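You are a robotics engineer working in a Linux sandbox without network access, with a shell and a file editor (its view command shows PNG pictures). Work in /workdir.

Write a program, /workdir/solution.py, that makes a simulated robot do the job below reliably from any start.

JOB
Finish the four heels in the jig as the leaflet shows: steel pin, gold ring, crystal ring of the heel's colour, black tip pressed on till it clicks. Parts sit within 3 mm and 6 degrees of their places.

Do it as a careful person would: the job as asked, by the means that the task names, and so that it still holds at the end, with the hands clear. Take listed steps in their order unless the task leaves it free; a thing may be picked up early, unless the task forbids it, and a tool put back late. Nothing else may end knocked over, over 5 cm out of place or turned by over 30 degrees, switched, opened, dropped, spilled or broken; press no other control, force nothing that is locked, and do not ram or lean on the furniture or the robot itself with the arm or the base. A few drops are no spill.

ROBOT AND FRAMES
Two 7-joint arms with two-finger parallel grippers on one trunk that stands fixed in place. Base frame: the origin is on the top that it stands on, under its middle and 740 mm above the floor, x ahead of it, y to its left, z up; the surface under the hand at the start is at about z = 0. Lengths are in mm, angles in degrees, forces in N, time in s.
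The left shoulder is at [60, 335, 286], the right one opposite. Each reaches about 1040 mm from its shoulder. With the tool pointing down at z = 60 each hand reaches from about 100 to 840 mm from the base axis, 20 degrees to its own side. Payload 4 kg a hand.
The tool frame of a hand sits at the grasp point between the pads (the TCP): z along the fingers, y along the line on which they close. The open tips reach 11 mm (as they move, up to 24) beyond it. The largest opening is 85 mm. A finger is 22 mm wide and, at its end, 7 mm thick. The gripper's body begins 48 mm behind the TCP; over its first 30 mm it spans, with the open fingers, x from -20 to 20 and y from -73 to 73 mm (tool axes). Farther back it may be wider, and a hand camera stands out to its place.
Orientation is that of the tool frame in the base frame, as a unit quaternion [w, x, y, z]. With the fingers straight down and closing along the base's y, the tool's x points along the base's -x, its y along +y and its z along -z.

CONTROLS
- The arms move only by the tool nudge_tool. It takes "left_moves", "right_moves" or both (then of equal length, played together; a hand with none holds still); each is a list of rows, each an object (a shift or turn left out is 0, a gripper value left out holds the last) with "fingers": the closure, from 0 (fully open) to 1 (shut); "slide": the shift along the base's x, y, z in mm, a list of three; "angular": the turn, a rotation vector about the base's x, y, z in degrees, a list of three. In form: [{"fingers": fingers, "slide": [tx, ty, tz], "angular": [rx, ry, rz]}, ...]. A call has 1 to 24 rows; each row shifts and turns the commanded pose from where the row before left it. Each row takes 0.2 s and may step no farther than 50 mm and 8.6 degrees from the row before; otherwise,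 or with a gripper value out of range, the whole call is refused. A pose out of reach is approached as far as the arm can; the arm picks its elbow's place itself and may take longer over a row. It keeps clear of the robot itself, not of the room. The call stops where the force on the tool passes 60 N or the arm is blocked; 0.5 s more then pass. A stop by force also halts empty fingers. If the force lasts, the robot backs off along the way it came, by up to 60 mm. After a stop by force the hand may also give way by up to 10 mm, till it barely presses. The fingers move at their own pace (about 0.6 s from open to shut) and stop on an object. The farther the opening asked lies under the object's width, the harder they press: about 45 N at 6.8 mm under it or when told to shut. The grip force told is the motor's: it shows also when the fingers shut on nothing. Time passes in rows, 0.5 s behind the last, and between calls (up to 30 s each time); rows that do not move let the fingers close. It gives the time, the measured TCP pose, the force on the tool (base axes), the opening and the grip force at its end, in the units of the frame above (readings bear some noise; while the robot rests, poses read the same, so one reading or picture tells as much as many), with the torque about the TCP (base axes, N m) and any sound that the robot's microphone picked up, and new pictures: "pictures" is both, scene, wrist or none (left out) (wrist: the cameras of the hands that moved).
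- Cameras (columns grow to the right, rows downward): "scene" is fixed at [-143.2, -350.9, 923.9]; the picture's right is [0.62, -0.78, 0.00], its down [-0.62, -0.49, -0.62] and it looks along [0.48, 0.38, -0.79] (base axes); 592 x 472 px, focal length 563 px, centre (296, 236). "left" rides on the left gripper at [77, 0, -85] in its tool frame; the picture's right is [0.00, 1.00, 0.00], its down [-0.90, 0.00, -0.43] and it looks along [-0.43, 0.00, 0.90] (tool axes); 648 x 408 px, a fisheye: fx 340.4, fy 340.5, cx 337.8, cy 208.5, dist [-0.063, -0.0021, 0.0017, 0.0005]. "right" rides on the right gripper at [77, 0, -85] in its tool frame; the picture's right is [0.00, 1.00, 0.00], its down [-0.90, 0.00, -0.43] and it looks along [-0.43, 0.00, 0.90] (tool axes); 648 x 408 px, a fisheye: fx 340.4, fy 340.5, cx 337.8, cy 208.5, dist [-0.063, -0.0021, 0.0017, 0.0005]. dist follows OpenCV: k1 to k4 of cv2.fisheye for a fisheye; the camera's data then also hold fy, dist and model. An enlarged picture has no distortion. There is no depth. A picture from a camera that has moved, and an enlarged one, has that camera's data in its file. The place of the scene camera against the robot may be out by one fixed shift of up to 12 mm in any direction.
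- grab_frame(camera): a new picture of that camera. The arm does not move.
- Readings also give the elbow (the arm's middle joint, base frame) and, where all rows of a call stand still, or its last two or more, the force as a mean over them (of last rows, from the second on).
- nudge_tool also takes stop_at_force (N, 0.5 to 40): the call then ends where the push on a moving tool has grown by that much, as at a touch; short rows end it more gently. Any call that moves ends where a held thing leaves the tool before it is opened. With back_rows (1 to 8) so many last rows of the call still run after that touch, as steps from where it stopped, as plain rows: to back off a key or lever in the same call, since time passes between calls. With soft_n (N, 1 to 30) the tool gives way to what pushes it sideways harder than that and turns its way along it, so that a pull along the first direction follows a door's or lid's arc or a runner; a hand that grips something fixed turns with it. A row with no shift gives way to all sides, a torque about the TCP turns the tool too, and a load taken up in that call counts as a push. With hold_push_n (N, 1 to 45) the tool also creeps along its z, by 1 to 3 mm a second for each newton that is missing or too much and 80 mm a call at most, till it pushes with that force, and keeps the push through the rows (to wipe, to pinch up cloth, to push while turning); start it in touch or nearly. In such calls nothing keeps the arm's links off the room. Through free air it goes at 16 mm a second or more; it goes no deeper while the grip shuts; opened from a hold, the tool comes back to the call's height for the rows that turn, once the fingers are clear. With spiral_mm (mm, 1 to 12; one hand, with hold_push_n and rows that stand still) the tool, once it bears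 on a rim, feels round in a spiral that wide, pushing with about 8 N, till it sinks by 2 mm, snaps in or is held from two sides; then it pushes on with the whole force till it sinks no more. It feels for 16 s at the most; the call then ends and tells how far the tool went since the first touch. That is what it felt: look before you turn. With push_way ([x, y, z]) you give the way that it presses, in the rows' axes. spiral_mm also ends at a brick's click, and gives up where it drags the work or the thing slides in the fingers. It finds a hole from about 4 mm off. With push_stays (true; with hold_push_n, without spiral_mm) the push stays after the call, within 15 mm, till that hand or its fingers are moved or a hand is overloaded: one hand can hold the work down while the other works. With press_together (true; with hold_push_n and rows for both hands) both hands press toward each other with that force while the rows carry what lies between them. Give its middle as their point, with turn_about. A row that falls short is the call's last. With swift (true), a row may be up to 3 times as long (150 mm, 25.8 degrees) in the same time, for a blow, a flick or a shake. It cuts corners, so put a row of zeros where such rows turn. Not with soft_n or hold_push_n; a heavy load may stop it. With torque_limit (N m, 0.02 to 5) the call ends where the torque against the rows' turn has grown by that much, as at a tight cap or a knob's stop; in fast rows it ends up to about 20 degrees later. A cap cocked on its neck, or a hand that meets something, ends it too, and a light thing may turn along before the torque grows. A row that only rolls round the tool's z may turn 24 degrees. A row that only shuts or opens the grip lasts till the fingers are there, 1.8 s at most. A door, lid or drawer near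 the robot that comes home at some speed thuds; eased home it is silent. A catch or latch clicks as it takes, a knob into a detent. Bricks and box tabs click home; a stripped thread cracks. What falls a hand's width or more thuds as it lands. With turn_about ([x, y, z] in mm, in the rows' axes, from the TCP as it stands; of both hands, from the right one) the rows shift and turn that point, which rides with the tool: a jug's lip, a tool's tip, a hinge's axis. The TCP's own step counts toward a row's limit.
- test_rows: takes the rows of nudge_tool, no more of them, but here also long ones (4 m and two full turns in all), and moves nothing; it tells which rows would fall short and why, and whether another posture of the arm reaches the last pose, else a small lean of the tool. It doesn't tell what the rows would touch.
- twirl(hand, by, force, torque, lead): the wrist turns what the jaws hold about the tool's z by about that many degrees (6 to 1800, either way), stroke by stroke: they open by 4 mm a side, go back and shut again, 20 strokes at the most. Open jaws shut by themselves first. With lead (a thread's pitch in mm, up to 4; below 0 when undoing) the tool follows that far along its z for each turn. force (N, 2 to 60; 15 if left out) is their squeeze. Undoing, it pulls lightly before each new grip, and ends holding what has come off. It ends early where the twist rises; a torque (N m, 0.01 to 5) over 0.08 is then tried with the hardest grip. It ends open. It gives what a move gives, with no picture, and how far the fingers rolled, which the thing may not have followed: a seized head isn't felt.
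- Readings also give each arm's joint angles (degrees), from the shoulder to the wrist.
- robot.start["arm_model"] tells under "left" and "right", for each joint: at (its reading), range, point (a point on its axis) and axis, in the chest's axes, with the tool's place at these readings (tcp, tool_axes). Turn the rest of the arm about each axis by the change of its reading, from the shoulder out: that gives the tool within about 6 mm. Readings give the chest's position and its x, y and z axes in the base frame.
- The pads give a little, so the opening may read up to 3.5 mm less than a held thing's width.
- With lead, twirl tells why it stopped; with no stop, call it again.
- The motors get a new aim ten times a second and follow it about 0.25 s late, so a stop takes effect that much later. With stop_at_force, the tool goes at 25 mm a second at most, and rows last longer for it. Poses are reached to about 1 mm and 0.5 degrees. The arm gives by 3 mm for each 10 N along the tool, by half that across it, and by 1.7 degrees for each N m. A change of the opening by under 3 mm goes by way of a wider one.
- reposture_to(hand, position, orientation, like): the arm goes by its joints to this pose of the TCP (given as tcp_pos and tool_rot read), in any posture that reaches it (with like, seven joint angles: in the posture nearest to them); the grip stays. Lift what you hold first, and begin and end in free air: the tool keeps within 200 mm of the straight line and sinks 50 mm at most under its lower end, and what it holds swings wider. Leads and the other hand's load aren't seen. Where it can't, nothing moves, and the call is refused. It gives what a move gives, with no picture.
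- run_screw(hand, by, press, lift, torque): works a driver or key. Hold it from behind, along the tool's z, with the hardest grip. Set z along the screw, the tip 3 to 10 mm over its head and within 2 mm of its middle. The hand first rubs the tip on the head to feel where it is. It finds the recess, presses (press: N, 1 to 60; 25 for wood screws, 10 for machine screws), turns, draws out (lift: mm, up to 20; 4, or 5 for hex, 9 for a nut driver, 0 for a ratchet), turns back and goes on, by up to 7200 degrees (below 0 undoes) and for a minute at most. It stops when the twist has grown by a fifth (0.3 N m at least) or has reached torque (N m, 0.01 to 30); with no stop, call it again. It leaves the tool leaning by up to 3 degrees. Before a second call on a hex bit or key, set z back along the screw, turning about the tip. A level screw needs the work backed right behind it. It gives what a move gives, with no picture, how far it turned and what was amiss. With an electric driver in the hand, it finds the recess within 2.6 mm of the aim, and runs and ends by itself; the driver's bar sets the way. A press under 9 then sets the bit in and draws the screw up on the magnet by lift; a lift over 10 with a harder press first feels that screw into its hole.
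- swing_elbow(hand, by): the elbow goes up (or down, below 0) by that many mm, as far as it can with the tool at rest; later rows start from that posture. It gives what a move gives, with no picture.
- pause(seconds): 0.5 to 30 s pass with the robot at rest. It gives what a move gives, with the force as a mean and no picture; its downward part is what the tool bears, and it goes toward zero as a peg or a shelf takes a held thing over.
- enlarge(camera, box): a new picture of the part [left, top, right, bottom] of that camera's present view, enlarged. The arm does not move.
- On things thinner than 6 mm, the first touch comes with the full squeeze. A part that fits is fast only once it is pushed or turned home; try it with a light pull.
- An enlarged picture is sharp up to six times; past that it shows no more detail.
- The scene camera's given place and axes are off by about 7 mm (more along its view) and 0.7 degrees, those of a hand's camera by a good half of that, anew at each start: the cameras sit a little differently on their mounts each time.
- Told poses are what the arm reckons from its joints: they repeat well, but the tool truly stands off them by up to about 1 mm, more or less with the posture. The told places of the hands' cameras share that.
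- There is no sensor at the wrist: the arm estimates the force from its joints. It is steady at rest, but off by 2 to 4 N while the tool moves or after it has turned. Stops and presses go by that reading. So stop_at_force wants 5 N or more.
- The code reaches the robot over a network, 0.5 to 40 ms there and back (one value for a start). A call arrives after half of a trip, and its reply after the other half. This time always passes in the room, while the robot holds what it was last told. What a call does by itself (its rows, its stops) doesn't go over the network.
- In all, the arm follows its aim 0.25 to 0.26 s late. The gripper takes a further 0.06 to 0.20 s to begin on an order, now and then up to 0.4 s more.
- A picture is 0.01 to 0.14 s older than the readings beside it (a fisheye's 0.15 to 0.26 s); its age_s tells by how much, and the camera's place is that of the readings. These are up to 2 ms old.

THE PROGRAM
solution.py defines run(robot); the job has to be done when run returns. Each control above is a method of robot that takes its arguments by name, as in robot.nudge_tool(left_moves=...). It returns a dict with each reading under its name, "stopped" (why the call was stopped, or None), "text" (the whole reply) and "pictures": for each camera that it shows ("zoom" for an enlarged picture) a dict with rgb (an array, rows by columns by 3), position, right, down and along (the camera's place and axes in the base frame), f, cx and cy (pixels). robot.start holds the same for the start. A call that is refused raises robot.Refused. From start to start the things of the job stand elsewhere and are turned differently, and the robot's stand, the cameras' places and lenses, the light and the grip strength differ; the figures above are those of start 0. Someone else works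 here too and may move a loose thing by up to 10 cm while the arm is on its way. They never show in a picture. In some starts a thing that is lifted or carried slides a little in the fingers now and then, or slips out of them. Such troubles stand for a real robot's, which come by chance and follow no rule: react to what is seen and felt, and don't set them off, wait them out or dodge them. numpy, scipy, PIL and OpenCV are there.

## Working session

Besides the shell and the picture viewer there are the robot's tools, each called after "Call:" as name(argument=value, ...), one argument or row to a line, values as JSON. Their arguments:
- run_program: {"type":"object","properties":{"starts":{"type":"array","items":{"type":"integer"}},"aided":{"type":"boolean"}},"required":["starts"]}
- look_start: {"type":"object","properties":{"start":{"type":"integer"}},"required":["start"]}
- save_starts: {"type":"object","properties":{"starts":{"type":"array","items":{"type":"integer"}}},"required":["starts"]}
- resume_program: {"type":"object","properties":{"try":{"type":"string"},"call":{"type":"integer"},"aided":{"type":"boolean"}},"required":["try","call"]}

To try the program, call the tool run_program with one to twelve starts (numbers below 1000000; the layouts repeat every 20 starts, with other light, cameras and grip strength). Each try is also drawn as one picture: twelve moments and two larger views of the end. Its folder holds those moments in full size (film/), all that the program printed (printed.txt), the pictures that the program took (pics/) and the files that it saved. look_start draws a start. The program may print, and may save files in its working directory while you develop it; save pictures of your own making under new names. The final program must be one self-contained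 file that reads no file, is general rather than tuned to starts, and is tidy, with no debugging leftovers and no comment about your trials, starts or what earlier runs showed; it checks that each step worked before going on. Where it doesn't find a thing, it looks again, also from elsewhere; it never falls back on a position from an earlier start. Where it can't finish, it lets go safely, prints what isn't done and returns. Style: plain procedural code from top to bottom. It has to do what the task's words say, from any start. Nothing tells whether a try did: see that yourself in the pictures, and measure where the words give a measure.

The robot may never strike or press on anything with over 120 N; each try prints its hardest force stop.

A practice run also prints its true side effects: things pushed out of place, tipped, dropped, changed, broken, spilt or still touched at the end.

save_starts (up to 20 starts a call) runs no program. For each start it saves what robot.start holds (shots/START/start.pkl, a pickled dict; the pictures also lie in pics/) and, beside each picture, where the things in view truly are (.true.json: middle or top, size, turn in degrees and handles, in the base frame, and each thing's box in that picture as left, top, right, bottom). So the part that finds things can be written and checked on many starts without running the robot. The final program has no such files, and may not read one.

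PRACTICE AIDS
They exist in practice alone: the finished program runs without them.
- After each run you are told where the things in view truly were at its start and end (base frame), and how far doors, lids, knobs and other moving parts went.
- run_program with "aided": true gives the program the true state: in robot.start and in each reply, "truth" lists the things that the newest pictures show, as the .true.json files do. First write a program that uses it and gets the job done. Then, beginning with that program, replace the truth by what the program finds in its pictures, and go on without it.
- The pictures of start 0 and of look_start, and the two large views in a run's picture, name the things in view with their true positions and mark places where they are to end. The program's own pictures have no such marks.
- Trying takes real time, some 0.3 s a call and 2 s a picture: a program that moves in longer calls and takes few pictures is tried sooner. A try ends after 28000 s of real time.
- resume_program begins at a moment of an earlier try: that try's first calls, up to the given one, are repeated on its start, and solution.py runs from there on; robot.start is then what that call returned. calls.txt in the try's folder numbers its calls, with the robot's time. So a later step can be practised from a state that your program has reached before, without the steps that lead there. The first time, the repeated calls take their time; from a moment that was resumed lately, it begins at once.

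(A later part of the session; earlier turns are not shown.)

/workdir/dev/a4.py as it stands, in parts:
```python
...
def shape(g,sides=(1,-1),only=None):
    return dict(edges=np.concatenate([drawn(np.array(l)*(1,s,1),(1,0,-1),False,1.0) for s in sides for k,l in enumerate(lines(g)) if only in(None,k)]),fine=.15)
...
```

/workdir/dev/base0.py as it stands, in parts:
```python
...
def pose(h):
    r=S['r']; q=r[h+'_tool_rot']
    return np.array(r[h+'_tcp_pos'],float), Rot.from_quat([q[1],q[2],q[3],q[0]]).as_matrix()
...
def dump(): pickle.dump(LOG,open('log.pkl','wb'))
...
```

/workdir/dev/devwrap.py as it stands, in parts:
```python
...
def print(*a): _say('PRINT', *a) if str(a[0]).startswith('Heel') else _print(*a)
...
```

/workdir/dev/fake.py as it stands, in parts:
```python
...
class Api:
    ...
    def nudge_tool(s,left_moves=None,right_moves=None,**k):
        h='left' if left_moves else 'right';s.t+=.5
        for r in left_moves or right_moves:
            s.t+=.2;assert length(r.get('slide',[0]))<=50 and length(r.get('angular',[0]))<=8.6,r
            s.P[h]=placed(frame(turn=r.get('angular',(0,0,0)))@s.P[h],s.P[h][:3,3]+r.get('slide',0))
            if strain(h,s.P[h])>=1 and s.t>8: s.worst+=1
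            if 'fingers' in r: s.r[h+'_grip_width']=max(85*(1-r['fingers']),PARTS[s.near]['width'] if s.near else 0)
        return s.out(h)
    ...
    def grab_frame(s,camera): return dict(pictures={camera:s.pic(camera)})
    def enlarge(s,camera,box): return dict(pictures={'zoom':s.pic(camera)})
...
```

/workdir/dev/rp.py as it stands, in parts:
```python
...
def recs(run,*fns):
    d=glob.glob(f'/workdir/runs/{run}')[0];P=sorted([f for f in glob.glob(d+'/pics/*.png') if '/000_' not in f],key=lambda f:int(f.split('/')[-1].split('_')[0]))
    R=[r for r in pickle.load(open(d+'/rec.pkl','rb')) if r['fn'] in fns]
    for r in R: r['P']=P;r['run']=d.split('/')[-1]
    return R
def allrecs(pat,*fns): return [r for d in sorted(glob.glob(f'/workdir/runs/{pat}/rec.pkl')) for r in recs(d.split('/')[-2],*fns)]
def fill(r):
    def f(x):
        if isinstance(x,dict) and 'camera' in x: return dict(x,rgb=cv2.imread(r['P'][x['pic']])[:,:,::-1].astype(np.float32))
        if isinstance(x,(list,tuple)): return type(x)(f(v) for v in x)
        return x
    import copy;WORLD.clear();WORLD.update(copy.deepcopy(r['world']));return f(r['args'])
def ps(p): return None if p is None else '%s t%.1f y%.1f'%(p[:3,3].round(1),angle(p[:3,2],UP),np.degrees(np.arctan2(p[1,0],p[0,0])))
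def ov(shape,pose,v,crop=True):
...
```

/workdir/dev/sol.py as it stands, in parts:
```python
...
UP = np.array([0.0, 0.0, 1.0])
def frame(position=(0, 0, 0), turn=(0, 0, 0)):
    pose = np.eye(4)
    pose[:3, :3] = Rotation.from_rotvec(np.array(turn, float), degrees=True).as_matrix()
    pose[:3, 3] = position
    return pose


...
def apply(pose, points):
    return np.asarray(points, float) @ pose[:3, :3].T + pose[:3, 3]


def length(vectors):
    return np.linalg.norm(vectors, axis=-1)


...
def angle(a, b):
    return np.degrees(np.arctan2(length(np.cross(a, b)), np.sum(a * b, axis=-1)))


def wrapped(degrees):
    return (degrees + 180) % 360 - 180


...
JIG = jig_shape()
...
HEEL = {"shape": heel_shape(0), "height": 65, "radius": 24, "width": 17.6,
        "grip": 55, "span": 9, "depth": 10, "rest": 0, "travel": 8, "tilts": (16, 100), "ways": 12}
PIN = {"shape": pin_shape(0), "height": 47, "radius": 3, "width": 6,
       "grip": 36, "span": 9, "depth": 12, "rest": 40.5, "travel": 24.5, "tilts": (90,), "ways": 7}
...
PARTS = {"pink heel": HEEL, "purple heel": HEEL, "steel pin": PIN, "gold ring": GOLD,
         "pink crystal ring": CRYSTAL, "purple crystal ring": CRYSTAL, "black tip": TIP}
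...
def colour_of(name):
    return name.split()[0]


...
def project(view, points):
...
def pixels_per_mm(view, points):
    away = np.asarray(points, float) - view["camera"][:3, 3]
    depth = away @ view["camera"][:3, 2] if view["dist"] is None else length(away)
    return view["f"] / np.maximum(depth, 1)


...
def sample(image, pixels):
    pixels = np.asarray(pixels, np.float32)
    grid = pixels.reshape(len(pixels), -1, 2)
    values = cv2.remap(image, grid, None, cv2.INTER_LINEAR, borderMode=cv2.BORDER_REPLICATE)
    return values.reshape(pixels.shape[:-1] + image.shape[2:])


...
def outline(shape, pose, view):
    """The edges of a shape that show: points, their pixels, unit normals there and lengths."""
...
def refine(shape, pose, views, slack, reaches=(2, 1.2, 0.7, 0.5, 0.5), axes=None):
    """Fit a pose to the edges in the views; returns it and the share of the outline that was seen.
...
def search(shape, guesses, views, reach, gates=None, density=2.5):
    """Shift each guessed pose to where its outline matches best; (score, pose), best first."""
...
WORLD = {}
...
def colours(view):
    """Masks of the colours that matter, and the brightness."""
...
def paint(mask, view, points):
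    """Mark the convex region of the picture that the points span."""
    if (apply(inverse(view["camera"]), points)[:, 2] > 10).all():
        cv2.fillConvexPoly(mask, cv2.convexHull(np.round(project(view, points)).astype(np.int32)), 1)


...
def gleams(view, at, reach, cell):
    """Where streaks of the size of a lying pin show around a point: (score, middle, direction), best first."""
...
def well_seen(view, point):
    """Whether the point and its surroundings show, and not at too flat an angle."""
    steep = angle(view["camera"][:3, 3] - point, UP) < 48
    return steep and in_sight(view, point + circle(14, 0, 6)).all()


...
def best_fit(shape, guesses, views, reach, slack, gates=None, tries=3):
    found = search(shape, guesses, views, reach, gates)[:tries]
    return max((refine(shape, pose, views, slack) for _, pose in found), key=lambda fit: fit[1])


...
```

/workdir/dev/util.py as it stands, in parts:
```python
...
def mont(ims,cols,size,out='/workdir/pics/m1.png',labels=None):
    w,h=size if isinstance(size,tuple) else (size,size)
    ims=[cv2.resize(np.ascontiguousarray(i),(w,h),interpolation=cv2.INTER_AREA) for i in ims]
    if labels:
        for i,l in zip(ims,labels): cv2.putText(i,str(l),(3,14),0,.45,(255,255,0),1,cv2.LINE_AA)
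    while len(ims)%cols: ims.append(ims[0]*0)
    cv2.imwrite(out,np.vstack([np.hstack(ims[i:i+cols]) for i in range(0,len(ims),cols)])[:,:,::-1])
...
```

View /workdir/pics/m1.png

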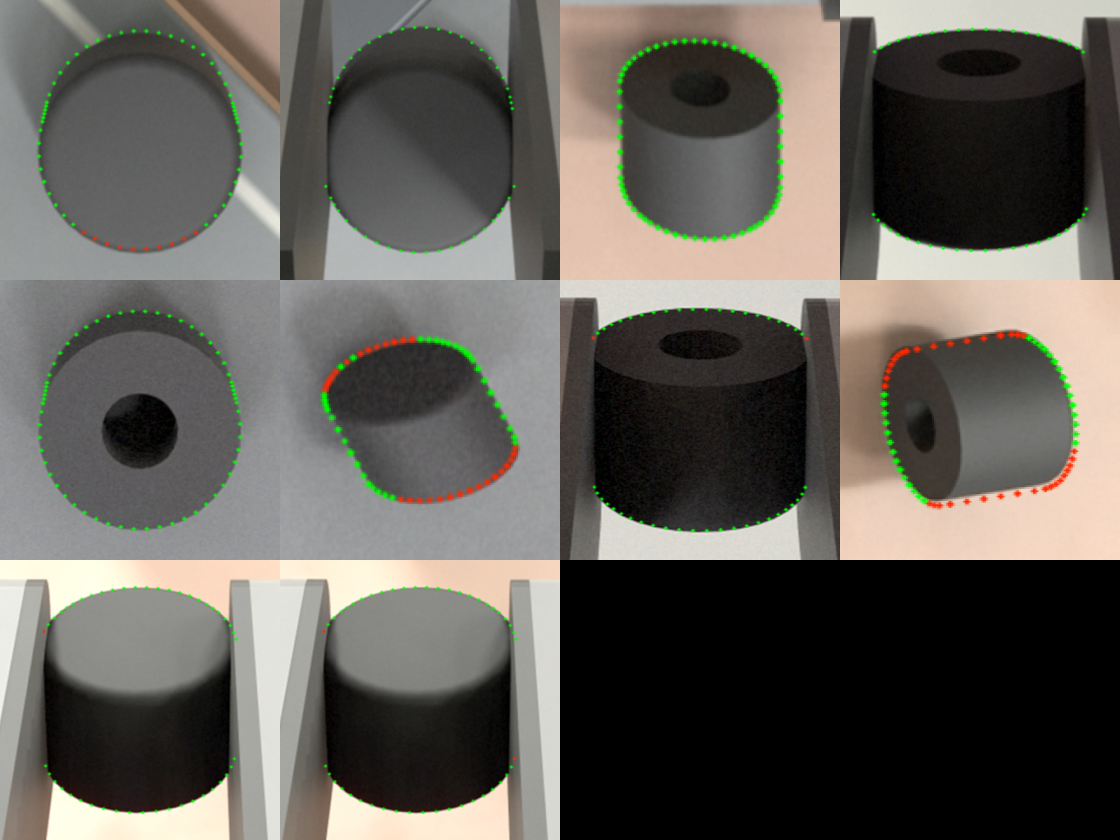

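```bash
cd /workdir; awk '$1>=1726 && $1<=1830' runs/013_start6/log.txt | grep -E "stack|head" | cut -c1-100; grep -E "stack 1 [34]" runs/013_start6/log.txt | head -3| cut -c1-100; cat > solution.py <<'E'
import numpy as np
def run(robot):
    s=robot.start;print(s['left_tcp_pos'],s['left_tool_rot'])
    robot.grab_frame(camera='left');p=robot.grab_frame(camera='scene')['pictures']['scene']
    d=np.array(s['left_tcp_pos'])-p['position'];u,v=[int(p['f']*(d@p[k])/(d@p['along'])+p[c]) for k,c in (('right','cx'),('down','cy'))]
    robot.enlarge(camera='scene',box=[u-70,v-70,u+70,v+70])
    robot.enlarge(camera='left',box=[237,100,437,300])
    r=robot.nudge_tool(left_moves=[{}]*2,hold_push_n=8,spiral_mm=4,push_way=[0,0,-1]);print(r['left_tcp_pos'],r['stopped'],r['text'][-420:].split('chest axes')[-1])
    robot.enlarge(camera='left',box=[237,100,437,300])
E
```

```text
1735.5 c1048 stack 2 4 [454.8 198.4  21.5] t1.1 y105 0.9 0.8 0.81 pic 255
1735.5 c1049 head [-0. -0. -0.] 0.46
1765.3 c1059 stack 2 4 [454.8 200.2  20.9] t0.8 y105 0.95 0.94 0.81 pic 258
1765.3 c1060 head [-0.3 -0.4 -0. ] 0.65
1796.6 c1072 stack 2 4 [454.8 199.3  20.8] t0.7 y105 0.91 0.91 0.81 pic 261
1796.6 c1073 head [-0.2 -0.6 -0.1] 0.55
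1175.2 c674 stack 1 3 [472.1 130.1  21.1] t0.9 y105 0.92 0.99 1.0 pic 164
1346.9 c795 stack 1 3 [472.2 128.4  21.1] t0.7 y105 0.92 0.98 1.0 pic 189
1360.8 c806 stack 1 4 [471.8 129.3  21.3] t0.6 y105 0.91 0.96 1.0 pic 192
```

Call:
resume_program(
  try="013_start6",
  call=1053,
)

```text
start 6: the program ran to its end; ended at 1776 s after 6 calls; force stops 0; side effects: heel pin is still touched; picture: runs/015_start6/film.png
truly, at the start (base frame, mm): heel jig middle [469.0, 165.0, 19.0], turned 104.0 degrees; pink heel middle [354.0, 562.0, 42.0], turned -117.0 degrees; steel heel pin middle [480.0, -45.0, 39.0], turned -90.0 degrees; gold ring middle [189.0, 177.0, 4.0], turned 78.0 degrees; pink crystal ring middle [359.0, 32.0, 13.0], turned 111.0 degrees; pink heel middle [349.0, 169.0, 42.0], turned 88.0 degrees; steel heel pin middle [480.0, -85.0, 39.0], turned -90.0 degrees; gold ring middle [458.0, -240.0, 13.0], turned -6.0 degrees; pink crystal ring middle [285.0, -117.0, 13.0], turned -109.0 degrees; purple heel middle [281.0, 185.0, 42.0], turned 67.0 degrees; steel heel pin middle [480.0, -125.0, 39.0], turned -90.0 degrees; gold ring middle [271.0, -183.0, 13.0], turned -3.0 degrees; purple crystal ring middle [227.0, -48.0, 13.0], turned -62.0 degrees; purple heel middle [254.0, 374.0, 42.0], turned 106.0 degrees; steel heel pin middle [480.0, -165.0, 39.0], turned -90.0 degrees; gold ring middle [234.0, -124.0, 13.0], turned -170.0 degrees
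truly, at the end (base frame, mm): heel jig middle [469.0, 165.0, 19.0], turned 104.0 degrees; pink heel middle [491.0, 59.0, 54.0], turned 104.0 degrees; gold ring middle [473.0, 129.0, 90.0], turned 27.0 degrees; pink crystal ring middle [473.0, 129.0, 98.0], turned 112.0 degrees; pink heel middle [474.0, 130.0, 54.0], turned 104.0 degrees; steel heel pin middle [473.0, 129.0, 85.0], turned -86.0 degrees; gold ring middle [489.0, 59.0, 90.0], turned 4.0 degrees; pink crystal ring middle [489.0, 59.0, 98.0], turned -107.0 degrees; purple heel middle [440.0, 269.0, 54.0], turned 103.0 degrees; steel heel pin middle [455.0, 199.0, 84.0], turned -84.0 degrees; gold ring middle [455.0, 199.0, 90.0], turned 23.0 degrees; purple crystal ring middle [456.0, 199.0, 98.0], turned -49.0 degrees; purple heel middle [457.0, 199.0, 53.0], turned 103.0 degrees; gold ring middle [439.0, 268.0, 90.0], turned -141.0 degrees; purple crystal ring middle [439.0, 268.0, 98.0], turned 107.0 degrees; black heel tip middle [489.0, 59.0, 108.0], turned -19.0 degrees
[439.4, 187.0, 125.8] [0.592, -0.2, 0.761, 0.172]
[440.3, 187.9, 123.6] None : [[1.0, 0.0, 0.0001], [0.0, 1.0, 0.0001], [-0.0001, -0.0001, 1.0]]
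hardest press of base, trunk or arm so far: 34 N
stops so far: 1
```

```bash
cd /workdir/dev; cat > mp.py <<'E'
from util import *
import sys,glob
fs=[f for p in sys.argv[3:] for f in sorted(glob.glob('/workdir/runs/'+p))]
sz=eval(sys.argv[2])
mont([np.clip((cv2.imread(f)[:,:,::-1]/255)**.7*270,0,255).astype(np.uint8) for f in fs],int(sys.argv[1]),sz,labels=[f.split('/')[-1][:-4] for f in fs])
E
ls ../runs/015_start6/pics | grep png; python3 mp.py 3 360 '015_start6/pics/*zoom.png'
```

```text
1116_left.png
1117_scene.png
1118_zoom.png
1119_zoom.png
1121_zoom.png
```

View /workdir/pics/m1.png

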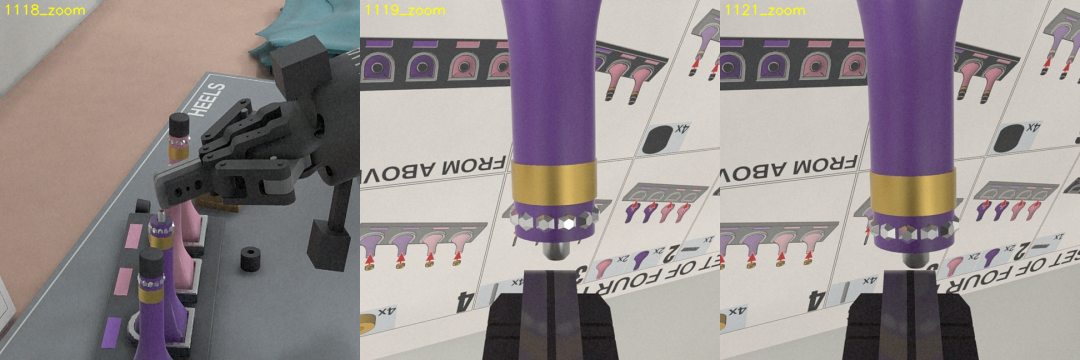

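```bash
cd /workdir/runs; cat > ../dev/L.sh <<'E'
awk -v a=$2 -v b=$3 '$1>=a && $1<=b' /workdir/runs/$1/log.txt | grep -vE "swing_elbow|reposture_to (l|r)| cal | jig | parts |PRINT|${4:-zzz}" | sed 's/  */ /g; s/TROUBLE in/T/' | cut -c1-120 | uniq
E
chmod +x ../dev/L.sh; L=../dev/L.sh; $L 013_start9 560 640 | head -9; echo; $L 013_start13 580 680 | head -8; echo; $L 013_start2 990 1056 | head -12; echo;  $L 013_start6 802 940 'stack|head'| head -20
```

```text
 598.4 c368 == choose steel pin [574.1 326.6 12. ] 0.57
 598.4 c368 plan left [571.2 323.7 64.3] t160.0 y45 lean 20 strain 0.09 cost 0.5 open 24 True
 616.1 c373 gleam [(0.5, [577.0, 325.0], 60)]
 616.1 c373 gleam [(0.49, [575.0, 330.0], 60)]
 616.1 c373 loose [563.3 309.8 12. ] t90.0 y60 0.92 pic 95
 616.1 c373 T plan_grip no hand can grip the steel pin
 616.1 c373 == choose steel pin [481.5 -66. 39. ] 1.0
 616.1 c373 plan left [478.6 -68.9 70.8] t160.0 y45 lean 20 strain 0.00 cost 0.3 open 24 True
 623.5 c377 T measure_loose no pin stands at that place of the block

 624.8 c390 == choose steel pin [481.5 -64.5 39. ] 1.0
 624.8 c390 plan left [478.6 -67.4 70.8] t160.0 y45 lean 20 strain 0.00 cost 0.3 open 24 True
 641.5 c395 T measure_loose no pin stands at that place of the block
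 641.5 c395 == choose steel pin [730.2 490.1 12. ] 0.24
 641.5 c395 T plan_grip no hand can grip the steel pin
 641.5 c395 == choose steel pin [585.9 302.8 12. ] 0.24
 641.5 c395 plan left [583. 299.9 55.3] t160.0 y45 lean 20 strain 0.02 cost 0.7 open 24 True
 648.7 c399 gleam []

1002.2 c562 push left 2.6 off [-0.4 -0.3] F [-2. -0.2 -1.9] w 5.5 False
1010.6 c568 stack 1 2 [451.1 306.7 21.9] t1.5 y-90 0.86 0.81 1.0 pic 149
1010.6 c568 DONE 1 [2, 2, 1, 2]
1010.6 c568 == choose steel pin [478.5 58.5 39. ] 1.0
1010.6 c568 plan left [476.4 54.9 70.8] t160.0 y60 lean 20 strain 0.00 cost 0.5 open 24 True
1026.8 c574 T measure_loose no pin stands at that place of the block
1026.8 c574 == choose steel pin [478.5 18.5 39. ] 1.0
1026.8 c574 plan left [476.4 14.9 70.8] t160.0 y60 lean 20 strain 0.00 cost 0.2 open 24 True
1032.7 c578 T measure_loose no pin stands at that place of the block
1032.7 c578 == choose steel pin [478.5 -21.5 39. ] 1.0
1032.7 c578 plan left [476.4 -25.1 70.8] t160.0 y60 lean 20 strain 0.00 cost 0.1 open 24 True
1038.7 c582 T measure_loose no pin stands at that place of the block

 802.2 c464 T command the steel pin slipped out of the fingers
 851.6 c497 == choose steel pin [338.6 175.1 12. ] 0.77
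 851.6 c497 plan left [335.7 172.1 64.3] t160.0 y45 lean 20 strain 0.28 cost 0.6 open 24 True
 869.1 c502 gleam [(0.61, [339.0, 176.0], 126)]
 869.1 c502 gleam [(0.63, [339.0, 175.0], 123)]
 869.1 c502 loose [351.4 155.3 12. ] t90.0 y123 0.93 pic 128
 869.1 c502 plan left [345.4 164.6 33.8] t180.0 y-57 lean 90 strain 0.50 cost 6.5 open 24 True
 883.7 c510 grasp 6.0 32.4
 907.5 c522 load [ -1.1 0.4 -15.8] [ 0.1 -23.1 0.3] 0.64 pic 131
 907.5 c523 * nudge_tool None stopped in row 11 (left hand): the arm was blocked (hand on something outside); the comman
 910.9 c523 T travel the left hand was stopped on its way
 936.5 c533 set aside [350.4 119.4 16.5]
```

```bash
cd /workdir/dev; cat > d2.py <<'E'
from rp import *
import re
for f in sorted(glob.glob('/workdir/runs/01[03]*/log.txt')):
    run=f.split('/')[-2];R=recs(run,'spot_parts')
    def tr(r):
        o={}
        for v in r['args'][0]:
            for t in (v.get('truth') or []): o[(t['name'],tuple(np.round(np.array(t['centre'])/15)))]=t
        return list(o.values())
    seen=tr(R[0])
    for l in open(f):
        m=re.match(r' *([\d.]+) c\d+ TROUBLE in command the (.*) slipped',l)
        if not m: continue
        t=float(m[1]);r=[r for r in R if r['t']>t]
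        if not r: continue
        key=m[2].split()[-1] if 'heel' not in m[2] else m[2]
        new=[x for x in tr(r[0]) if x['name'].endswith(key) and x['centre'][2]<50 and not any(y['name']==x['name'] and length(np.array(y['centre'])-x['centre'])<12 for y in seen)]
        seen+=tr(r[0])
        print(run[2:],int(t),m[2],[(np.array(x['centre']).astype(int).tolist(),int(x['tilt'])) for x in new][:3])
E
python3 d2.py 2>&1 | tail -45
```

```text
0_start18 466 steel pin [([46, 59, 3], 90)]
0_start2 393 purple heel [([299, 588, 42], 0)]
0_start2 599 steel pin [([566, 375, 12], 90)]
0_start9 382 pink heel [([567, 162, 23], 104)]
0_start9 1115 black tip []
0_start9 1185 black tip []
3_start13 253 purple heel [([382, 384, 42], 0)]
3_start13 577 steel pin [([555, 151, 33], 0)]
3_start13 1265 gold ring []
3_start15 647 steel pin [([388, -205, 12], 90)]
3_start15 1043 gold ring []
3_start15 1328 black tip []
3_start15 1485 black tip []
3_start18 112 pink heel []
3_start18 200 pink heel [([242, 324, 42], 0)]
3_start18 312 purple heel [([135, 311, 14], 103)]
3_start19 320 steel pin [([325, 355, 12], 90)]
3_start19 443 steel pin [([506, 217, 12], 90)]
3_start19 1049 black tip []
3_start19 1142 black tip []
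3_start2 121 pink heel [([339, 367, 25], 99)]
3_start2 627 steel pin [([584, 261, 12], 90)]
3_start2 703 steel pin [([509, 146, 12], 90)]
3_start2 783 steel pin [([508, 104, 12], 90)]
3_start2 1349 gold ring [([425, -103, 13], 0)]
3_start2 1438 gold ring [([501, 125, 13], 0)]
3_start2 1688 gold ring [([452, 105, 13], 0)]
3_start2 2090 pink crystal ring [([180, 42, 4], 0)]
3_start2 2193 pink crystal ring [([67, 107, 9], 90), ([574, -18, 13], 0)]
3_start6 123 pink heel [([339, 536, 42], 0)]
3_start6 215 pink heel [([379, 228, 42], 0)]
3_start6 399 purple heel [([313, 135, 24], 101)]
3_start6 802 steel pin [([339, 175, 12], 90)]
3_start6 1489 black tip []
3_start6 1574 black tip []
3_start8 111 pink heel [([429, 371, 31], 86)]
3_start8 218 pink heel [([260, 524, 42], 0)]
3_start9 114 pink heel [([319, 427, 24], 102)]
3_start9 553 steel pin [([572, 326, 12], 90)]
3_start9 1161 gold ring [([242, 305, 13], 180)]
3_start9 1514 black tip []
3_start9 1594 black tip []
3_start9 1674 black tip []
```

```bash
cd /workdir/dev; cat > d3.py <<'E'
from rp import *
ims=[]
for run,t0,t1 in (('013_start9',600,620),('013_start19',1190,1220),('013_start2',1740,1765)):
    for r in recs(run,'measure_loose'):
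        if not t0<r['t']<t1: continue
        a=fill(r);print(run,ps(r['out']),ps(WORLD['mat'][0]),WORLD['mat'][1],ps(WORLD['leaflet'][0]),WORLD['leaflet'][1])
        for v in a[1]: ims.append(ov(PARTS[a[0]['name']]['shape'],r['out'],v,False))
mont(ims,3,340)
E
python3 d3.py; ./L.sh 013_start2 1740 1766;  ./L.sh 013_start2 1490 1516
```

```text
013_start9 [563.3 309.8  12. ] t90.0 y60.0 [396. 270.   0.] t0.0 y-90.0 [490.5 190.5] [648.9 484.5 142.7] t18.0 y-90.0 221.0
013_start19 [592.6 458.5   9.1] t83.1 y-92.1 [396.  370.5   0. ] t0.0 y-90.0 [489.  190.5] [648.9 534.  142.7] t18.0 y-90.0 246.5
013_start2 [452.2 104.4   9.6] t0.1 y-0.0 [396. 270.   0.] t0.0 y-90.0 [490.5 190.5] [648.9 507.  142.7] t18.0 y-90.0 219.5
1750.3 c992 loose [452.2 104.4 9.6] t0.1 y-0 0.81 pic 275
1750.3 c992 plan left [452.2 97.5 34.6] t179.9 y-90 lean -0 strain 0.00 cost 3.7 open 36 True
1761.4 c996 again [0.1 0.2 0. ] 0.94
1765.0 c998 T pick_up a finger met something beside the gold ring
1502.1 c841 loose [548.7 -92.6 9. ] t0.2 y0 0.94 pic 235
1502.1 c841 plan left [548.1 -92.8 36.2] t160.0 y30 lean 20 strain 0.00 cost 1.9 open 36 True
1513.8 c850 grasp 0.0 25.4
1515.1 c851 T pick_up the fingers missed the gold ring
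```

View /workdir/pics/m1.png

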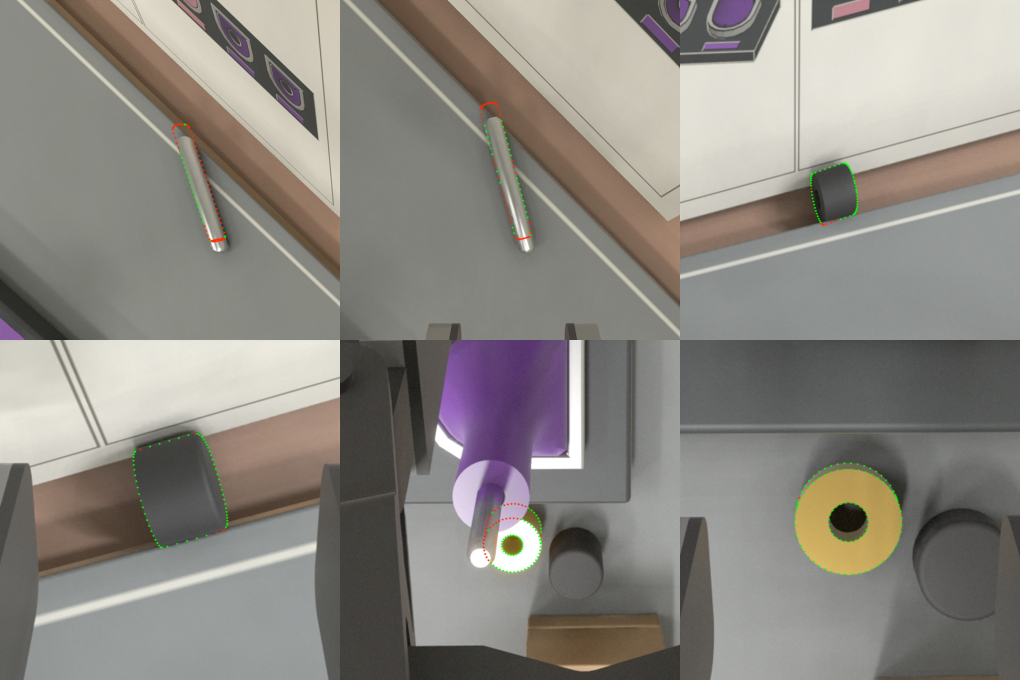

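```bash
cd /workdir/dev; ./L.sh 013_start15 100 350 | head -24; ./L.sh 013_start2 370 490 | grep -E "pocket|stack|push|load|plan" | head; cat > d4.py <<'E'
from rp import *
ims=[]
for run,t0,t1 in (('013_start15',100,262),('013_start2',370,490)):
    for r in [r for r in recs(run,'measure_pocket','measure_stack') if t0<r['t']<t1 and r['out'] is None and (r['fn']=='measure_pocket' or r['args'][1]==r['world']['done'][r['args'][0]])][:1]:
        a=fill(r)
        for v in a[-1]: ims.append(ov(JIG,WORLD['jig'],v,False))
for r in recs('013_start6','measure_load'):
    if 890<r['t']<910:
        a=fill(r);ims+=[ov(PIN['shape'],a[1]['tool']@p,a[1],False) for p in (a[0]['pose'],r['out'])]
mont(ims,3,340)
E
python3 d4.py
```

```text
 115.1 c59 pocket 0 [408.8 125. 21.3] t0.2 y-172 0.92 pic 19
 115.1 c60 load [ 0.5 -1. -0.3] [ 1.8 0.1 -2.9] 0.6 pic 20
 134.2 c70 push left 7.1 off [ 0.4 -0.1] F [0.6 0. 0.2] w 17.1 False
 158.5 c76 pocket 0 [409.3 124.9 20.9] t0.5 y-172 0.97 pic 22
 158.5 c77 load [-6.7 -1.3 -1.6] [ 3.2 -7.4 -4.2] 0.66 pic 23
 176.8 c86 push left 5.3 off [ 0.1 -0.1] F [-1. -0.2 0.5] w 16.5 False
 201.4 c92 pocket 0 [409.4 124.9 21.2] t0.5 y-172 0.96 pic 25
 201.4 c93 load [ 6.1 1.9 14.5] [-1.8 10.8 -0.9] 0.46 pic 26
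 213.6 c96 push left -2.5 off [0.4 0.4] F [-0.3 -0.7 -0.8] w 16.5 False
 220.8 c102 stack 0 1 None 0.36 0.18 0.0 pic 28
 232.6 c110 stack 0 1 None 0.21 0.08 0.5 pic 32
 243.4 c118 stack 0 1 None 0.25 0.08 0.3 pic 36
 255.6 c126 stack 0 1 None 0.48 0.18 0.0 pic 40
 261.1 c130 T look_at_place pocket 1 does not show as it should
 310.3 c161 == choose pink heel [517.1 163.6 30. ] 0.96
 310.3 c161 plan left [513. 161.2 85.2] t160.0 y30 lean 20 strain 0.00 cost 0.3 open 36 True
 331.5 c166 loose [515.6 164. 9. ] t0.2 y35 0.84 pic 55
 331.5 c166 plan left [515. 159.4 77.2] t160.1 y80 lean 20 strain 0.03 cost 0.3 open 36 True
 336.0 c168 again [0.4 0.1 0. ] 0.89
 347.1 c178 grasp 17.7 24.8
 400.3 c218 pocket 0 [450.8 377.7 21.6] t0.2 y-90 0.89 pic 53
 400.3 c219 load [-1.1 0.6 1.4] [ 9.2 -0.6 5.8] 0.84 pic 54
 410.6 c225 push left 6.8 off [0.1 0.3] F [1.1 0.1 0. ] w 16.8 False
 434.1 c232 stack 0 1 None 0.1 0.08 1.0 pic 56
 449.5 c240 stack 0 1 None 0.1 0.1 1.0 pic 60
 465.7 c249 stack 0 1 None 0.05 0.0 1.0 pic 64
 480.9 c257 stack 0 1 None 0.25 0.31 0.18 pic 68
 488.4 c261 T look_at_place pocket 1 does not show as it should
```

View /workdir/pics/m1.png

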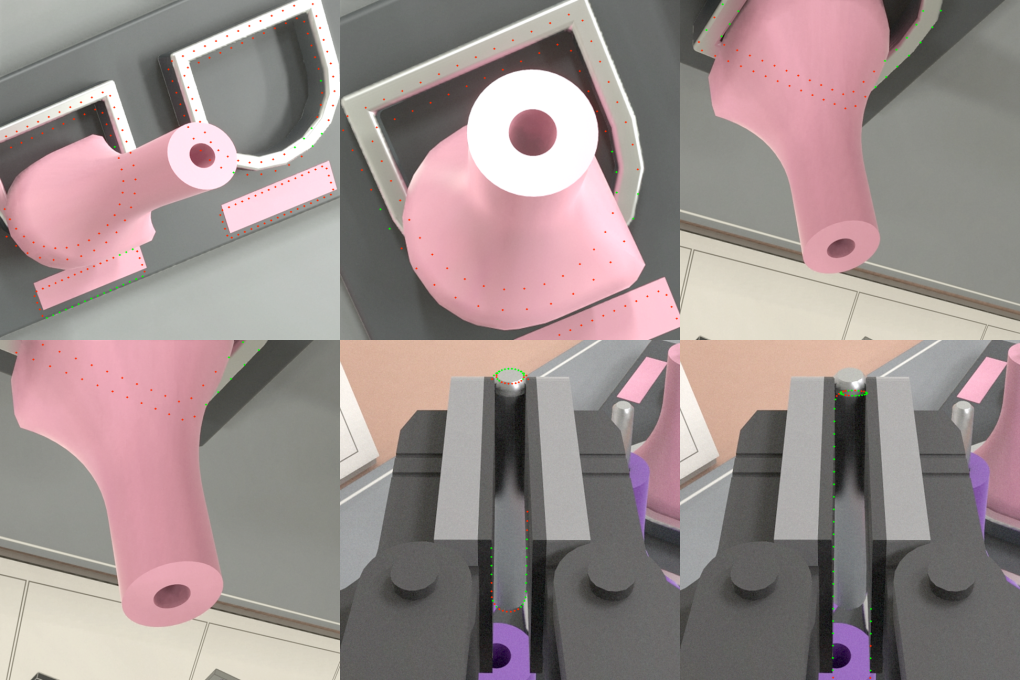

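```bash
cd /workdir/dev; ./L.sh 013_start15 55 112 | head; cat > d5.py <<'E'
from rp import *
ims=[]
for r in recs('013_start15','measure_load','measure_loose'):
    if r['t']<210:
        a=fill(r)
        if r['fn']=='measure_loose': ims+=[ov(HEEL['shape'],r['out'],v) for v in a[1]];continue
        p=a[1]['tool']@r['out'];ims+=[ov(HEEL['shape'],p,a[1],False)];print(ps(p),[(t['centre'],t['yaw'],t['tilt']) for t in a[1]['truth'] if t['centre'][2]>100])
mont(ims,5,250)
E
python3 d5.py; cat b7.py
```

```text
 64.8 c40 == choose pink heel [278.2 460.6 30. ] 0.97
 64.8 c40 plan left [280.5 461.2 85.8] t170.0 y15 lean -10 strain 0.05 cost 1.7 open 36 True
 87.8 c46 loose [277. 461. 8.9] t1.6 y52 0.78 pic 16
 87.8 c46 plan left [281.7 457.2 77. ] t159.1 y126 lean 20 strain 0.50 cost 1.6 open 36 True
 93.8 c48 again [ 0.2 -0.4 0. ] 0.44
 99.6 c52 grasp 17.1 24.8
[427.4 191.1  45.6] t0.7 y-167.8 []
[427.3 195.8  44.6] t7.4 y-167.2 []
[403.4 178.   35.3] t10.8 y-172.5 []
from rp import *
ims=[];lab=[];out={}
for r in allrecs(sys.argv[1],'measure_load'):
    l,v=fill(r);n=l['name'];p=v['tool']@l['pose'];o=v['tool']@measure_load(l,v);sh=refine(PARTS[n]['shape'],o,[v],[.01]*6,(.5,))[1]
    mid=lambda p:apply(p,(0,-2,32.5)) if 'heel' in n else middle_of(n,p)
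    T=min([x for x in v['truth'] or [] if x['name'].replace('l heel','l').replace('k heel t','k t')==n and length(x['centre']-mid(p))<25],key=lambda x:length(x['centre']-mid(p)),default=None)
    a=np.cross(v['tool'][:3,1],UP);B=np.array([a,v['tool'][:3,1],UP]);d=B@(mid(o)-mid(p))
    m='%.0f(%.1f,%.1f,t%.0f)'%(sh*100,d[0],d[2],angle(o[:3,2],UP))
    if T:
        e=B@(T['centre']-mid(o));dy=wrapped(T['yaw']-np.degrees(np.arctan2(o[1,0],o[0,0]))) if 'heel' in n else 0
        if length(e[:2])>1.6 or abs(e[2])>2.2 or abs(dy)>1.5: m+='!ERR%s y%.0f t%d'%(e.round(1),dy,T['tilt'])
    out.setdefault(n[-4:] if 'gold' not in n else 'gold',[]).append(m)
    if sys.argv[2] in n: ims.append(ov(PARTS[n]['shape'],o,v));lab.append(r['run'][9:]+' %.0f '%r['t']+m)
for n in out: print(n,' '.join(out[n]))
mont(ims[:18],6,260,labels=lab)
```

View /workdir/pics/m1.png

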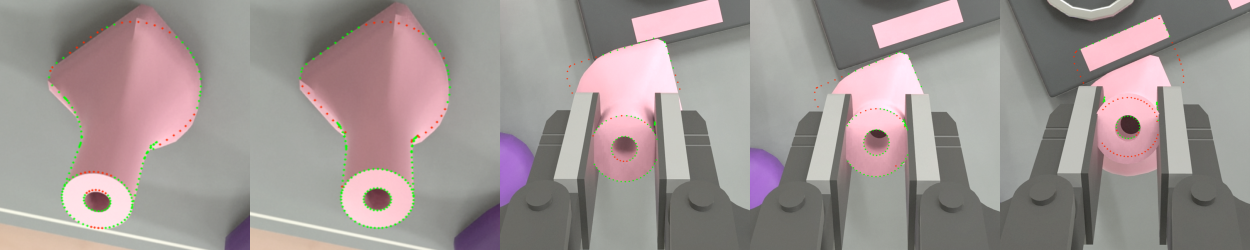

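```bash
cd /workdir/dev; cat > d6.py <<'E'
from rp import *
from multiprocessing import Pool
R=[r for r in allrecs('01[03]*','measure_loose') if 'heel' in r['args'][0]['name'] and 'out' in r]
def one(r):
    th,V=fill(r);p=r['out'];mid=apply(p,(0,-2,32.5))
    T=min([x for v in V for x in v['truth'] or [] if x['name']==th['name']],key=lambda x:length(x['centre']-mid),default=None)
    give=.5 if p[2,2]>.998 else 10
    sh=[refine(HEEL['shape'],p@frame(turn=UP*s),V,(4,4,4,give,give,20)) for s in (0,90,180,270)]
    return '%s:%d t%d dy%s %s'%(r['run'][2:].replace('_start','.'),r['t'],angle(p[:3,2],UP),'%.0f'%wrapped(T['yaw']-np.degrees(np.arctan2(p[1,0],p[0,0]))) if T else '?',[int(s*100) for _,s in sh]),sh[0][1],max(s for _,s in sh[1:])
cv2.setNumThreads(1)
with Pool(2) as P: O=P.map(one,R)
print(len(O),np.percentile([o[1] for o in O],[5,25,50,75]),np.percentile([o[2] for o in O],[25,50,75,95]))
for o in O:
    if o[1]-o[2]<.1 or o[1]<.8: print(o[0])
E
OMP_NUM_THREADS=1 python3 d6.py
```

```text
102 [0.73 0.82 0.85 0.88] [0.67 0.69 0.73 0.78]
0.14:81 t0 dy1 [77, 69, 53, 58]
0.14:256 t14 dy-1 [80, 72, 61, 68]
0.18:126 t0 dy0 [80, 61, 63, 72]
0.18:253 t0 dy-8 [79, 55, 63, 73]
0.19:134 t0 dy0 [79, 68, 53, 54]
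0.2:249 t0 dy0 [75, 59, 46, 53]
0.3:149 t0 dy-4 [73, 63, 56, 62]
0.5:231 t0 dy0 [84, 85, 58, 59]
0.5:517 t0 dy-0 [87, 66, 62, 81]
0.7:84 t0 dy-0 [78, 56, 50, 68]
0.9:442 t105 dy24 [75, 62, 55, 68]
0.9:513 t104 dy23 [72, 62, 59, 69]
0.9:585 t104 dy21 [73, 62, 59, 67]
3.15:87 t1 dy-92 [71, 55, 61, 75]
3.18:279 t18 dy93 [70, 84, 59, 52]
3.18:498 t0 dy0 [69, 56, 50, 53]
3.19:92 t0 dy-3 [74, 66, 54, 59]
3.19:148 t0 dy0 [78, 67, 51, 52]
3.19:261 t0 dy1 [78, 56, 52, 59]
3.2:551 t14 dy0 [81, 71, 62, 64]
3.6:190 t0 dy-2 [78, 66, 57, 70]
3.6:567 t100 dy87 [82, 78, 71, 81]
3.8:404 t87 dy-2 [76, 73, 74, 77]
3.9:177 t104 dy2 [79, 70, 60, 69]
3.9:254 t14 dy0 [87, 79, 69, 73]
```

```bash
cd /workdir/dev; cat > d6.py <<'E'
from rp import *
from multiprocessing import Pool
R=[r for r in allrecs('01[03]*','measure_loose') if 'heel' in r['args'][0]['name'] and 'out' in r]
E=HEEL['shape']['edges'];FOOT=dict(HEEL['shape'],edges=E[E[:,0,2]<22])
def overlap(name,pose,views):
    tot=0
    for v in views:
        m=np.zeros(v['rgb'].shape[:2],np.uint8)
        for z in range(0,65,5): paint(m,v,apply(pose,E[abs(E[:,0,2]-z-2.5)<2.6,0]))
        tot+=np.sum(m*(2.0*colours(v)[colour_of(name)]-1))/pixels_per_mm(v,pose[:3,3])**2
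    return tot/len(views)
def ce(name,pose,views):
    a=[];w=[]
    for v in views:
        P,px,n,sp=outline(FOOT,pose,v)
        if not len(P): continue
        m=colours(v)[colour_of(name)].astype(np.float32);o=n*pixels_per_mm(v,P)[:,None]*1.2
        a+=list(abs(sample(m,px+o)-sample(m,px-o)));w+=list(sp)
    return np.average(a,weights=w)
def one(r):
    th,V=fill(r);p=r['out'];mid=apply(p,(0,-2,32.5));n=th['name']
    T=min([x for v in V for x in v['truth'] or [] if x['name']==th['name']],key=lambda x:length(x['centre']-mid),default=None)
    give=.5 if p[2,2]>.998 else 10;sl=(4,4,4,give,give,20)
    sh=[best_fit(HEEL['shape'],[p@frame(turn=UP*(s+d)) for d in (-45,-30,-15,0,15,30)],V,3,sl,[colours(v)[colour_of(n)] for v in V],2) for s in (0,90,180,270)]
    return '%s:%d t%d'%(r['run'][2:].replace('_start','.'),r['t'],angle(p[:3,2],UP)),np.array([[s*100,refine(FOOT,q,V,[.3]*6,(.7,.5))[1]*100,ce(n,q,V)*100,overlap(n,q,V),wrapped(T['yaw']-np.degrees(np.arctan2(q[1,0],q[0,0]))) if T else 0] for q,s in sh])
cv2.setNumThreads(1)
with Pool(2) as P: O=P.map(one,R)
pickle.dump(O,open('/tmp/O.pkl','wb'))
M=[]
for n,a in O:
    ok=abs(a[:,4])<12
    if not ok.any(): print(n,'none',a.T.astype(int).tolist());continue
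    m=a[ok].max(0)[:4]-a[~ok].max(0)[:4];M.append(m)
    if m[2]<12 or m[3]<5: print(n,a.T.astype(int).tolist())
print(np.percentile(M,[0,3,10,50],axis=0))
E
OMP_NUM_THREADS=1 python3 d6.py
```

```text
0.18:126 t0 [[80, 57, 64, 72], [58, 22, 20, 44], [64, 32, 37, 53], [2323, 2066, 2157, 2264], [0, -64, 159, 92]]
0.4:192 t0 [[87, 72, 57, 62], [82, 53, 23, 32], [81, 69, 31, 37], [2090, 1983, 1859, 1815], [0, -91, -162, 60]]
0.5:231 t0 [[84, 85, 62, 59], [66, 67, 29, 25], [73, 66, 44, 37], [2190, 2185, 2079, 2084], [0, -90, -134, 102]]
0.5:271 t0 [[90, 80, 64, 74], [78, 58, 33, 53], [84, 60, 39, 74], [2150, 2032, 1954, 2019], [0, -31, -148, 93]]
0.5:517 t0 [[87, 66, 66, 81], [69, 33, 30, 62], [74, 51, 32, 64], [2137, 2043, 1949, 2126], [0, -105, -149, 90]]
0.7:84 t0 [[78, 58, 56, 68], [68, 29, 29, 50], [78, 42, 43, 67], [2148, 1987, 1966, 2024], [0, -111, -119, 91]]
0.9:442 t105 none [[75, 66, 63, 71], [54, 49, 43, 48], [83, 64, 49, 75], [1851, 1759, 1764, 1819], [21, 94, 122, -91]]
0.9:513 t104 [[74, 67, 64, 69], [56, 50, 41, 51], [76, 60, 48, 72], [1823, 1741, 1753, 1805], [-8, 80, 121, -89]]
0.9:585 t104 [[76, 66, 64, 69], [58, 50, 44, 50], [76, 64, 53, 75], [1836, 1752, 1769, 1812], [-7, 94, -118, -91]]
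3.13:91 t0 [[88, 73, 62, 71], [75, 41, 29, 39], [72, 62, 35, 44], [2151, 2077, 2021, 2036], [0, -94, -128, 94]]
3.15:87 t1 [[73, 59, 62, 75], [44, 26, 26, 48], [64, 40, 45, 70], [2013, 1910, 1906, 2034], [-98, -151, 107, 5]]
3.18:279 t18 [[70, 83, 60, 53], [62, 73, 29, 29], [51, 61, 26, 30], [1600, 1699, 1545, 1540], [92, 0, -90, -163]]
3.6:190 t0 none [[78, 66, 58, 70], [59, 39, 26, 53], [73, 60, 37, 69], [2016, 1985, 1888, 1965], [13, -90, 176, 92]]
3.6:567 t100 [[82, 76, 74, 82], [64, 65, 62, 74], [89, 78, 73, 92], [1885, 1879, 1855, 1920], [87, 120, -90, 5]]
3.8:404 t87 [[77, 75, 78, 79], [64, 58, 70, 64], [88, 69, 90, 91], [1660, 1592, 1659, 1654], [0, -179, 170, 169]]
3.9:177 t104 [[79, 70, 69, 69], [75, 57, 41, 53], [89, 78, 64, 72], [1927, 1865, 1823, 1925], [1, 92, -119, -83]]
[[ -2.52  -5.18  -3.22   1.14]
 [  1.76   3.49   4.03  10.33]
 [  8.3   13.03  10.74  34.42]
 [ 15.25  27.15  20.94 106.25]]
```

```bash
cd /workdir/dev; cat > d7.py <<'E'
from rp import *
ims=[]
for run,t,s in (('013_start15',87,-92),('010_start5',231,0),('010_start5',517,0),('013_start9',177,0)):
    r=[r for r in recs(run,'measure_loose') if int(r['t'])==t][0];th,V=fill(r)
    p,sh=refine(HEEL['shape'],r['out']@frame(turn=UP*s),V,(4,4,4,2,2,20));print(sh)
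    ims+=[ov(HEEL['shape'],p,v) for v in V]
mont(ims,4,330)
E
python3 d7.py
```

```text
0.7744488612915251
0.8482528728269528
0.8770416220437766
0.792079769793288
```

View /workdir/pics/m1.png

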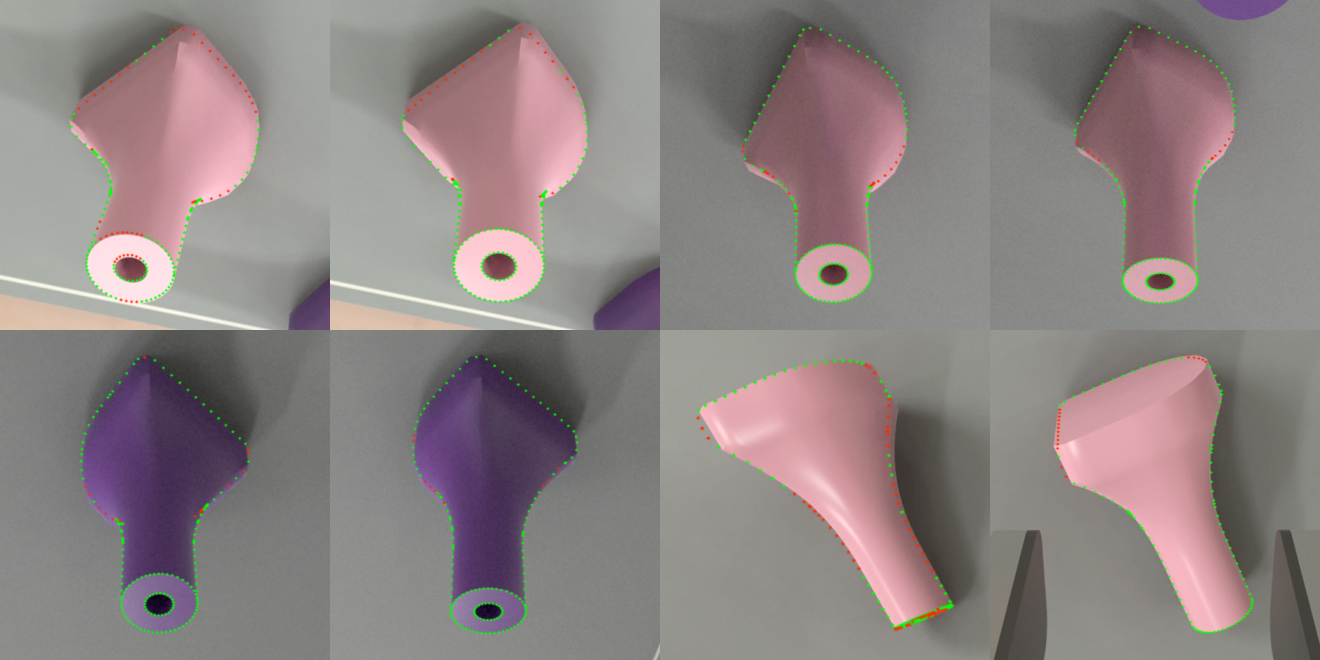

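```bash
cd /workdir/dev; cat > st.py <<'E'
import sys,re,glob,collections
S=collections.defaultdict(list)
for f in sorted(glob.glob('/workdir/runs/%s/log.txt'%sys.argv[1])):
    cur=None;run=f.split('/')[-2][1:].replace('_start','.')
    for l in open(f):
        if '== choose' in l: name=l.split('[')[0].split()[-2:];name=name[0] if name[1]=='ring' else name[1]
        elif ' plan ' in l and 'lean' in l: lean=int(re.search(r'lean (-?\d+)',l)[1])
        elif ' grasp ' in l: cur=[name,lean,[],run+'@'+l.split()[0].split('.')[0]]
        elif 'push left' in l: v=float(l.split()[4]);cur[2].append('ok' if (v<dict(heel=4,pin=9.8,gold=9,crystal=5.8,tip=4)[name] or 'True' in l) else 'm%.0f'%v)
        elif cur and cur[2] and (' DONE' in l or 'TROUBLE' in l):
            S[(cur[0],'flat' if abs(cur[1])>50 else 'up')].append((','.join(cur[2])+('' if 'DONE' in l else '!'),cur[3]+'/%d'%cur[1]));cur=None
for k in sorted(S): print(k,'ok',sum(a=='ok' for a,_ in S[k]),[a+' '+b for a,b in S[k] if a!='ok'])
E
python3 st.py '01[03]*'; grep -h " cal " ../runs/01[03]*/log.txt | awk '$1<70{print $4,$5}' | tr '\n' ' ' | sed 's/right /r/g; s/left /l/g'
```

```text
('crystal', 'up') ok 22 ['ok! 10.0@741/30', 'ok! 10.3@787/20', 'ok! 10.9@944/10']
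('gold', 'up') ok 21 []
('heel', 'flat') ok 1 ['m7! 13.2@388/-60']
('heel', 'up') ok 26 ['ok! 10.0@147/20', 'm7,m6,m8,m6,m7,m6,m7,m8! 10.2@100/-10', 'ok! 10.3@173/20', 'm6,m6,m6,m6,m6,m7,m8,m6! 10.5@94/-30', 'm7,m5,m6,m6,m5,m7,m7,m6! 10.5@279/-30', 'm7,m5,ok! 13.15@99/20', 'm5,ok 13.6@317/20', 'm4 13.9@204/-45']
('pin', 'flat') ok 4 ['m26 13.19@653/90', 'm23 13.2@899/90', 'm23 13.6@1022/90']
('pin', 'up') ok 15 ['ok! 10.2@819/20']
('tip', 'flat') ok 0 ['m7,m7,m7,m8,m7,m7,m7,m7! 10.19@961/60', 'ok,m4,ok! 13.15@1715/90', 'm5,ok,m6! 13.15@1952/-60', 'm5,m7,m4! 13.19@1333/-75', 'm6,m6,m6! 13.19@1567/-60', 'm6,m6,m5! 13.19@1990/-60', 'm6,m5,m5! 13.6@1726/-75', 'ok! 13.6@1924/-75']
('tip', 'up') ok 14 ['ok! 10.14@925/20', 'm7,m6,m6,m6,m6,m6,m6,m6! 10.19@1111/20', 'm6,m6,m6,m6,m6,m6,m6,m6! 10.19@1267/20', 'm7,m7,m7,m7,m7,m7,m7,m7! 10.19@1414/20', 'm7,m6,m6,m6,m6,m6,m6,m6! 10.19@1566/20']
r1.0 l0.99 r0.99 l1.0 r0.99 l0.96 r0.99 l0.99 r0.99 l0.97 r0.99 l1.0 r1.0 l0.98 r1.0 l0.95 r0.99 l0.93 r1.0 l0.94 r0.99 l0.97 r1.0 l0.98 r1.0 l0.98 r0.99 l0.99 r0.98 l0.96 r0.99 l1.0 r1.0 l0.95 r0.99 l0.96 r0.99 l0.97 r1.0 l0.99 
```

```bash
cd /workdir/dev; grep -c DONE ../runs/01[03]*/log.txt | cut -d: -f2 | tr '\n' ' '; cat > d8.py <<'E'
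from rp import *
ims=[]
for run,t,at in (('013_start13',577,(555,151,33)),('013_start2',790,(584,261,12))):
  r=[r for r in recs(run,'spot_parts') if r['t']>t][0];V=fill(r)[0];at=np.array(at,float)
  for v in V:
    if well_seen(v,at):
        print(run,int(angle(v['camera'][:3,3]-at,UP)),[(round(float(s),2),p[:2].round().tolist(),int(w)) for s,p,w in gleams(v,np.append(at[:2],12),40,1)])
        ims.append(cv2.getRectSubPix(v['rgb'].astype(np.uint8),(80,80),tuple(map(float,project(v,at)))))
mont(ims,6,200)
E
python3 d8.py
```

```text
0 0 0 0 0 0 0 0 0 0 0 0 16 19 3 19 12 21 2 16 013_start13 37 [(0.22, [567.0, 172.0], 60)]
013_start13 47 [(0.38, [569.0, 137.0], 126)]
013_start13 32 [(0.21, [563.0, 140.0], 126)]
013_start13 37 [(0.25, [567.0, 149.0], 162)]
013_start13 19 []
013_start2 44 [(0.33, [583.0, 263.0], 144)]
013_start2 27 [(0.47, [583.0, 263.0], 144)]
013_start2 37 [(0.43, [583.0, 263.0], 144)]
013_start2 24 [(0.47, [583.0, 263.0], 144), (0.22, [576.0, 300.0], 90)]
```

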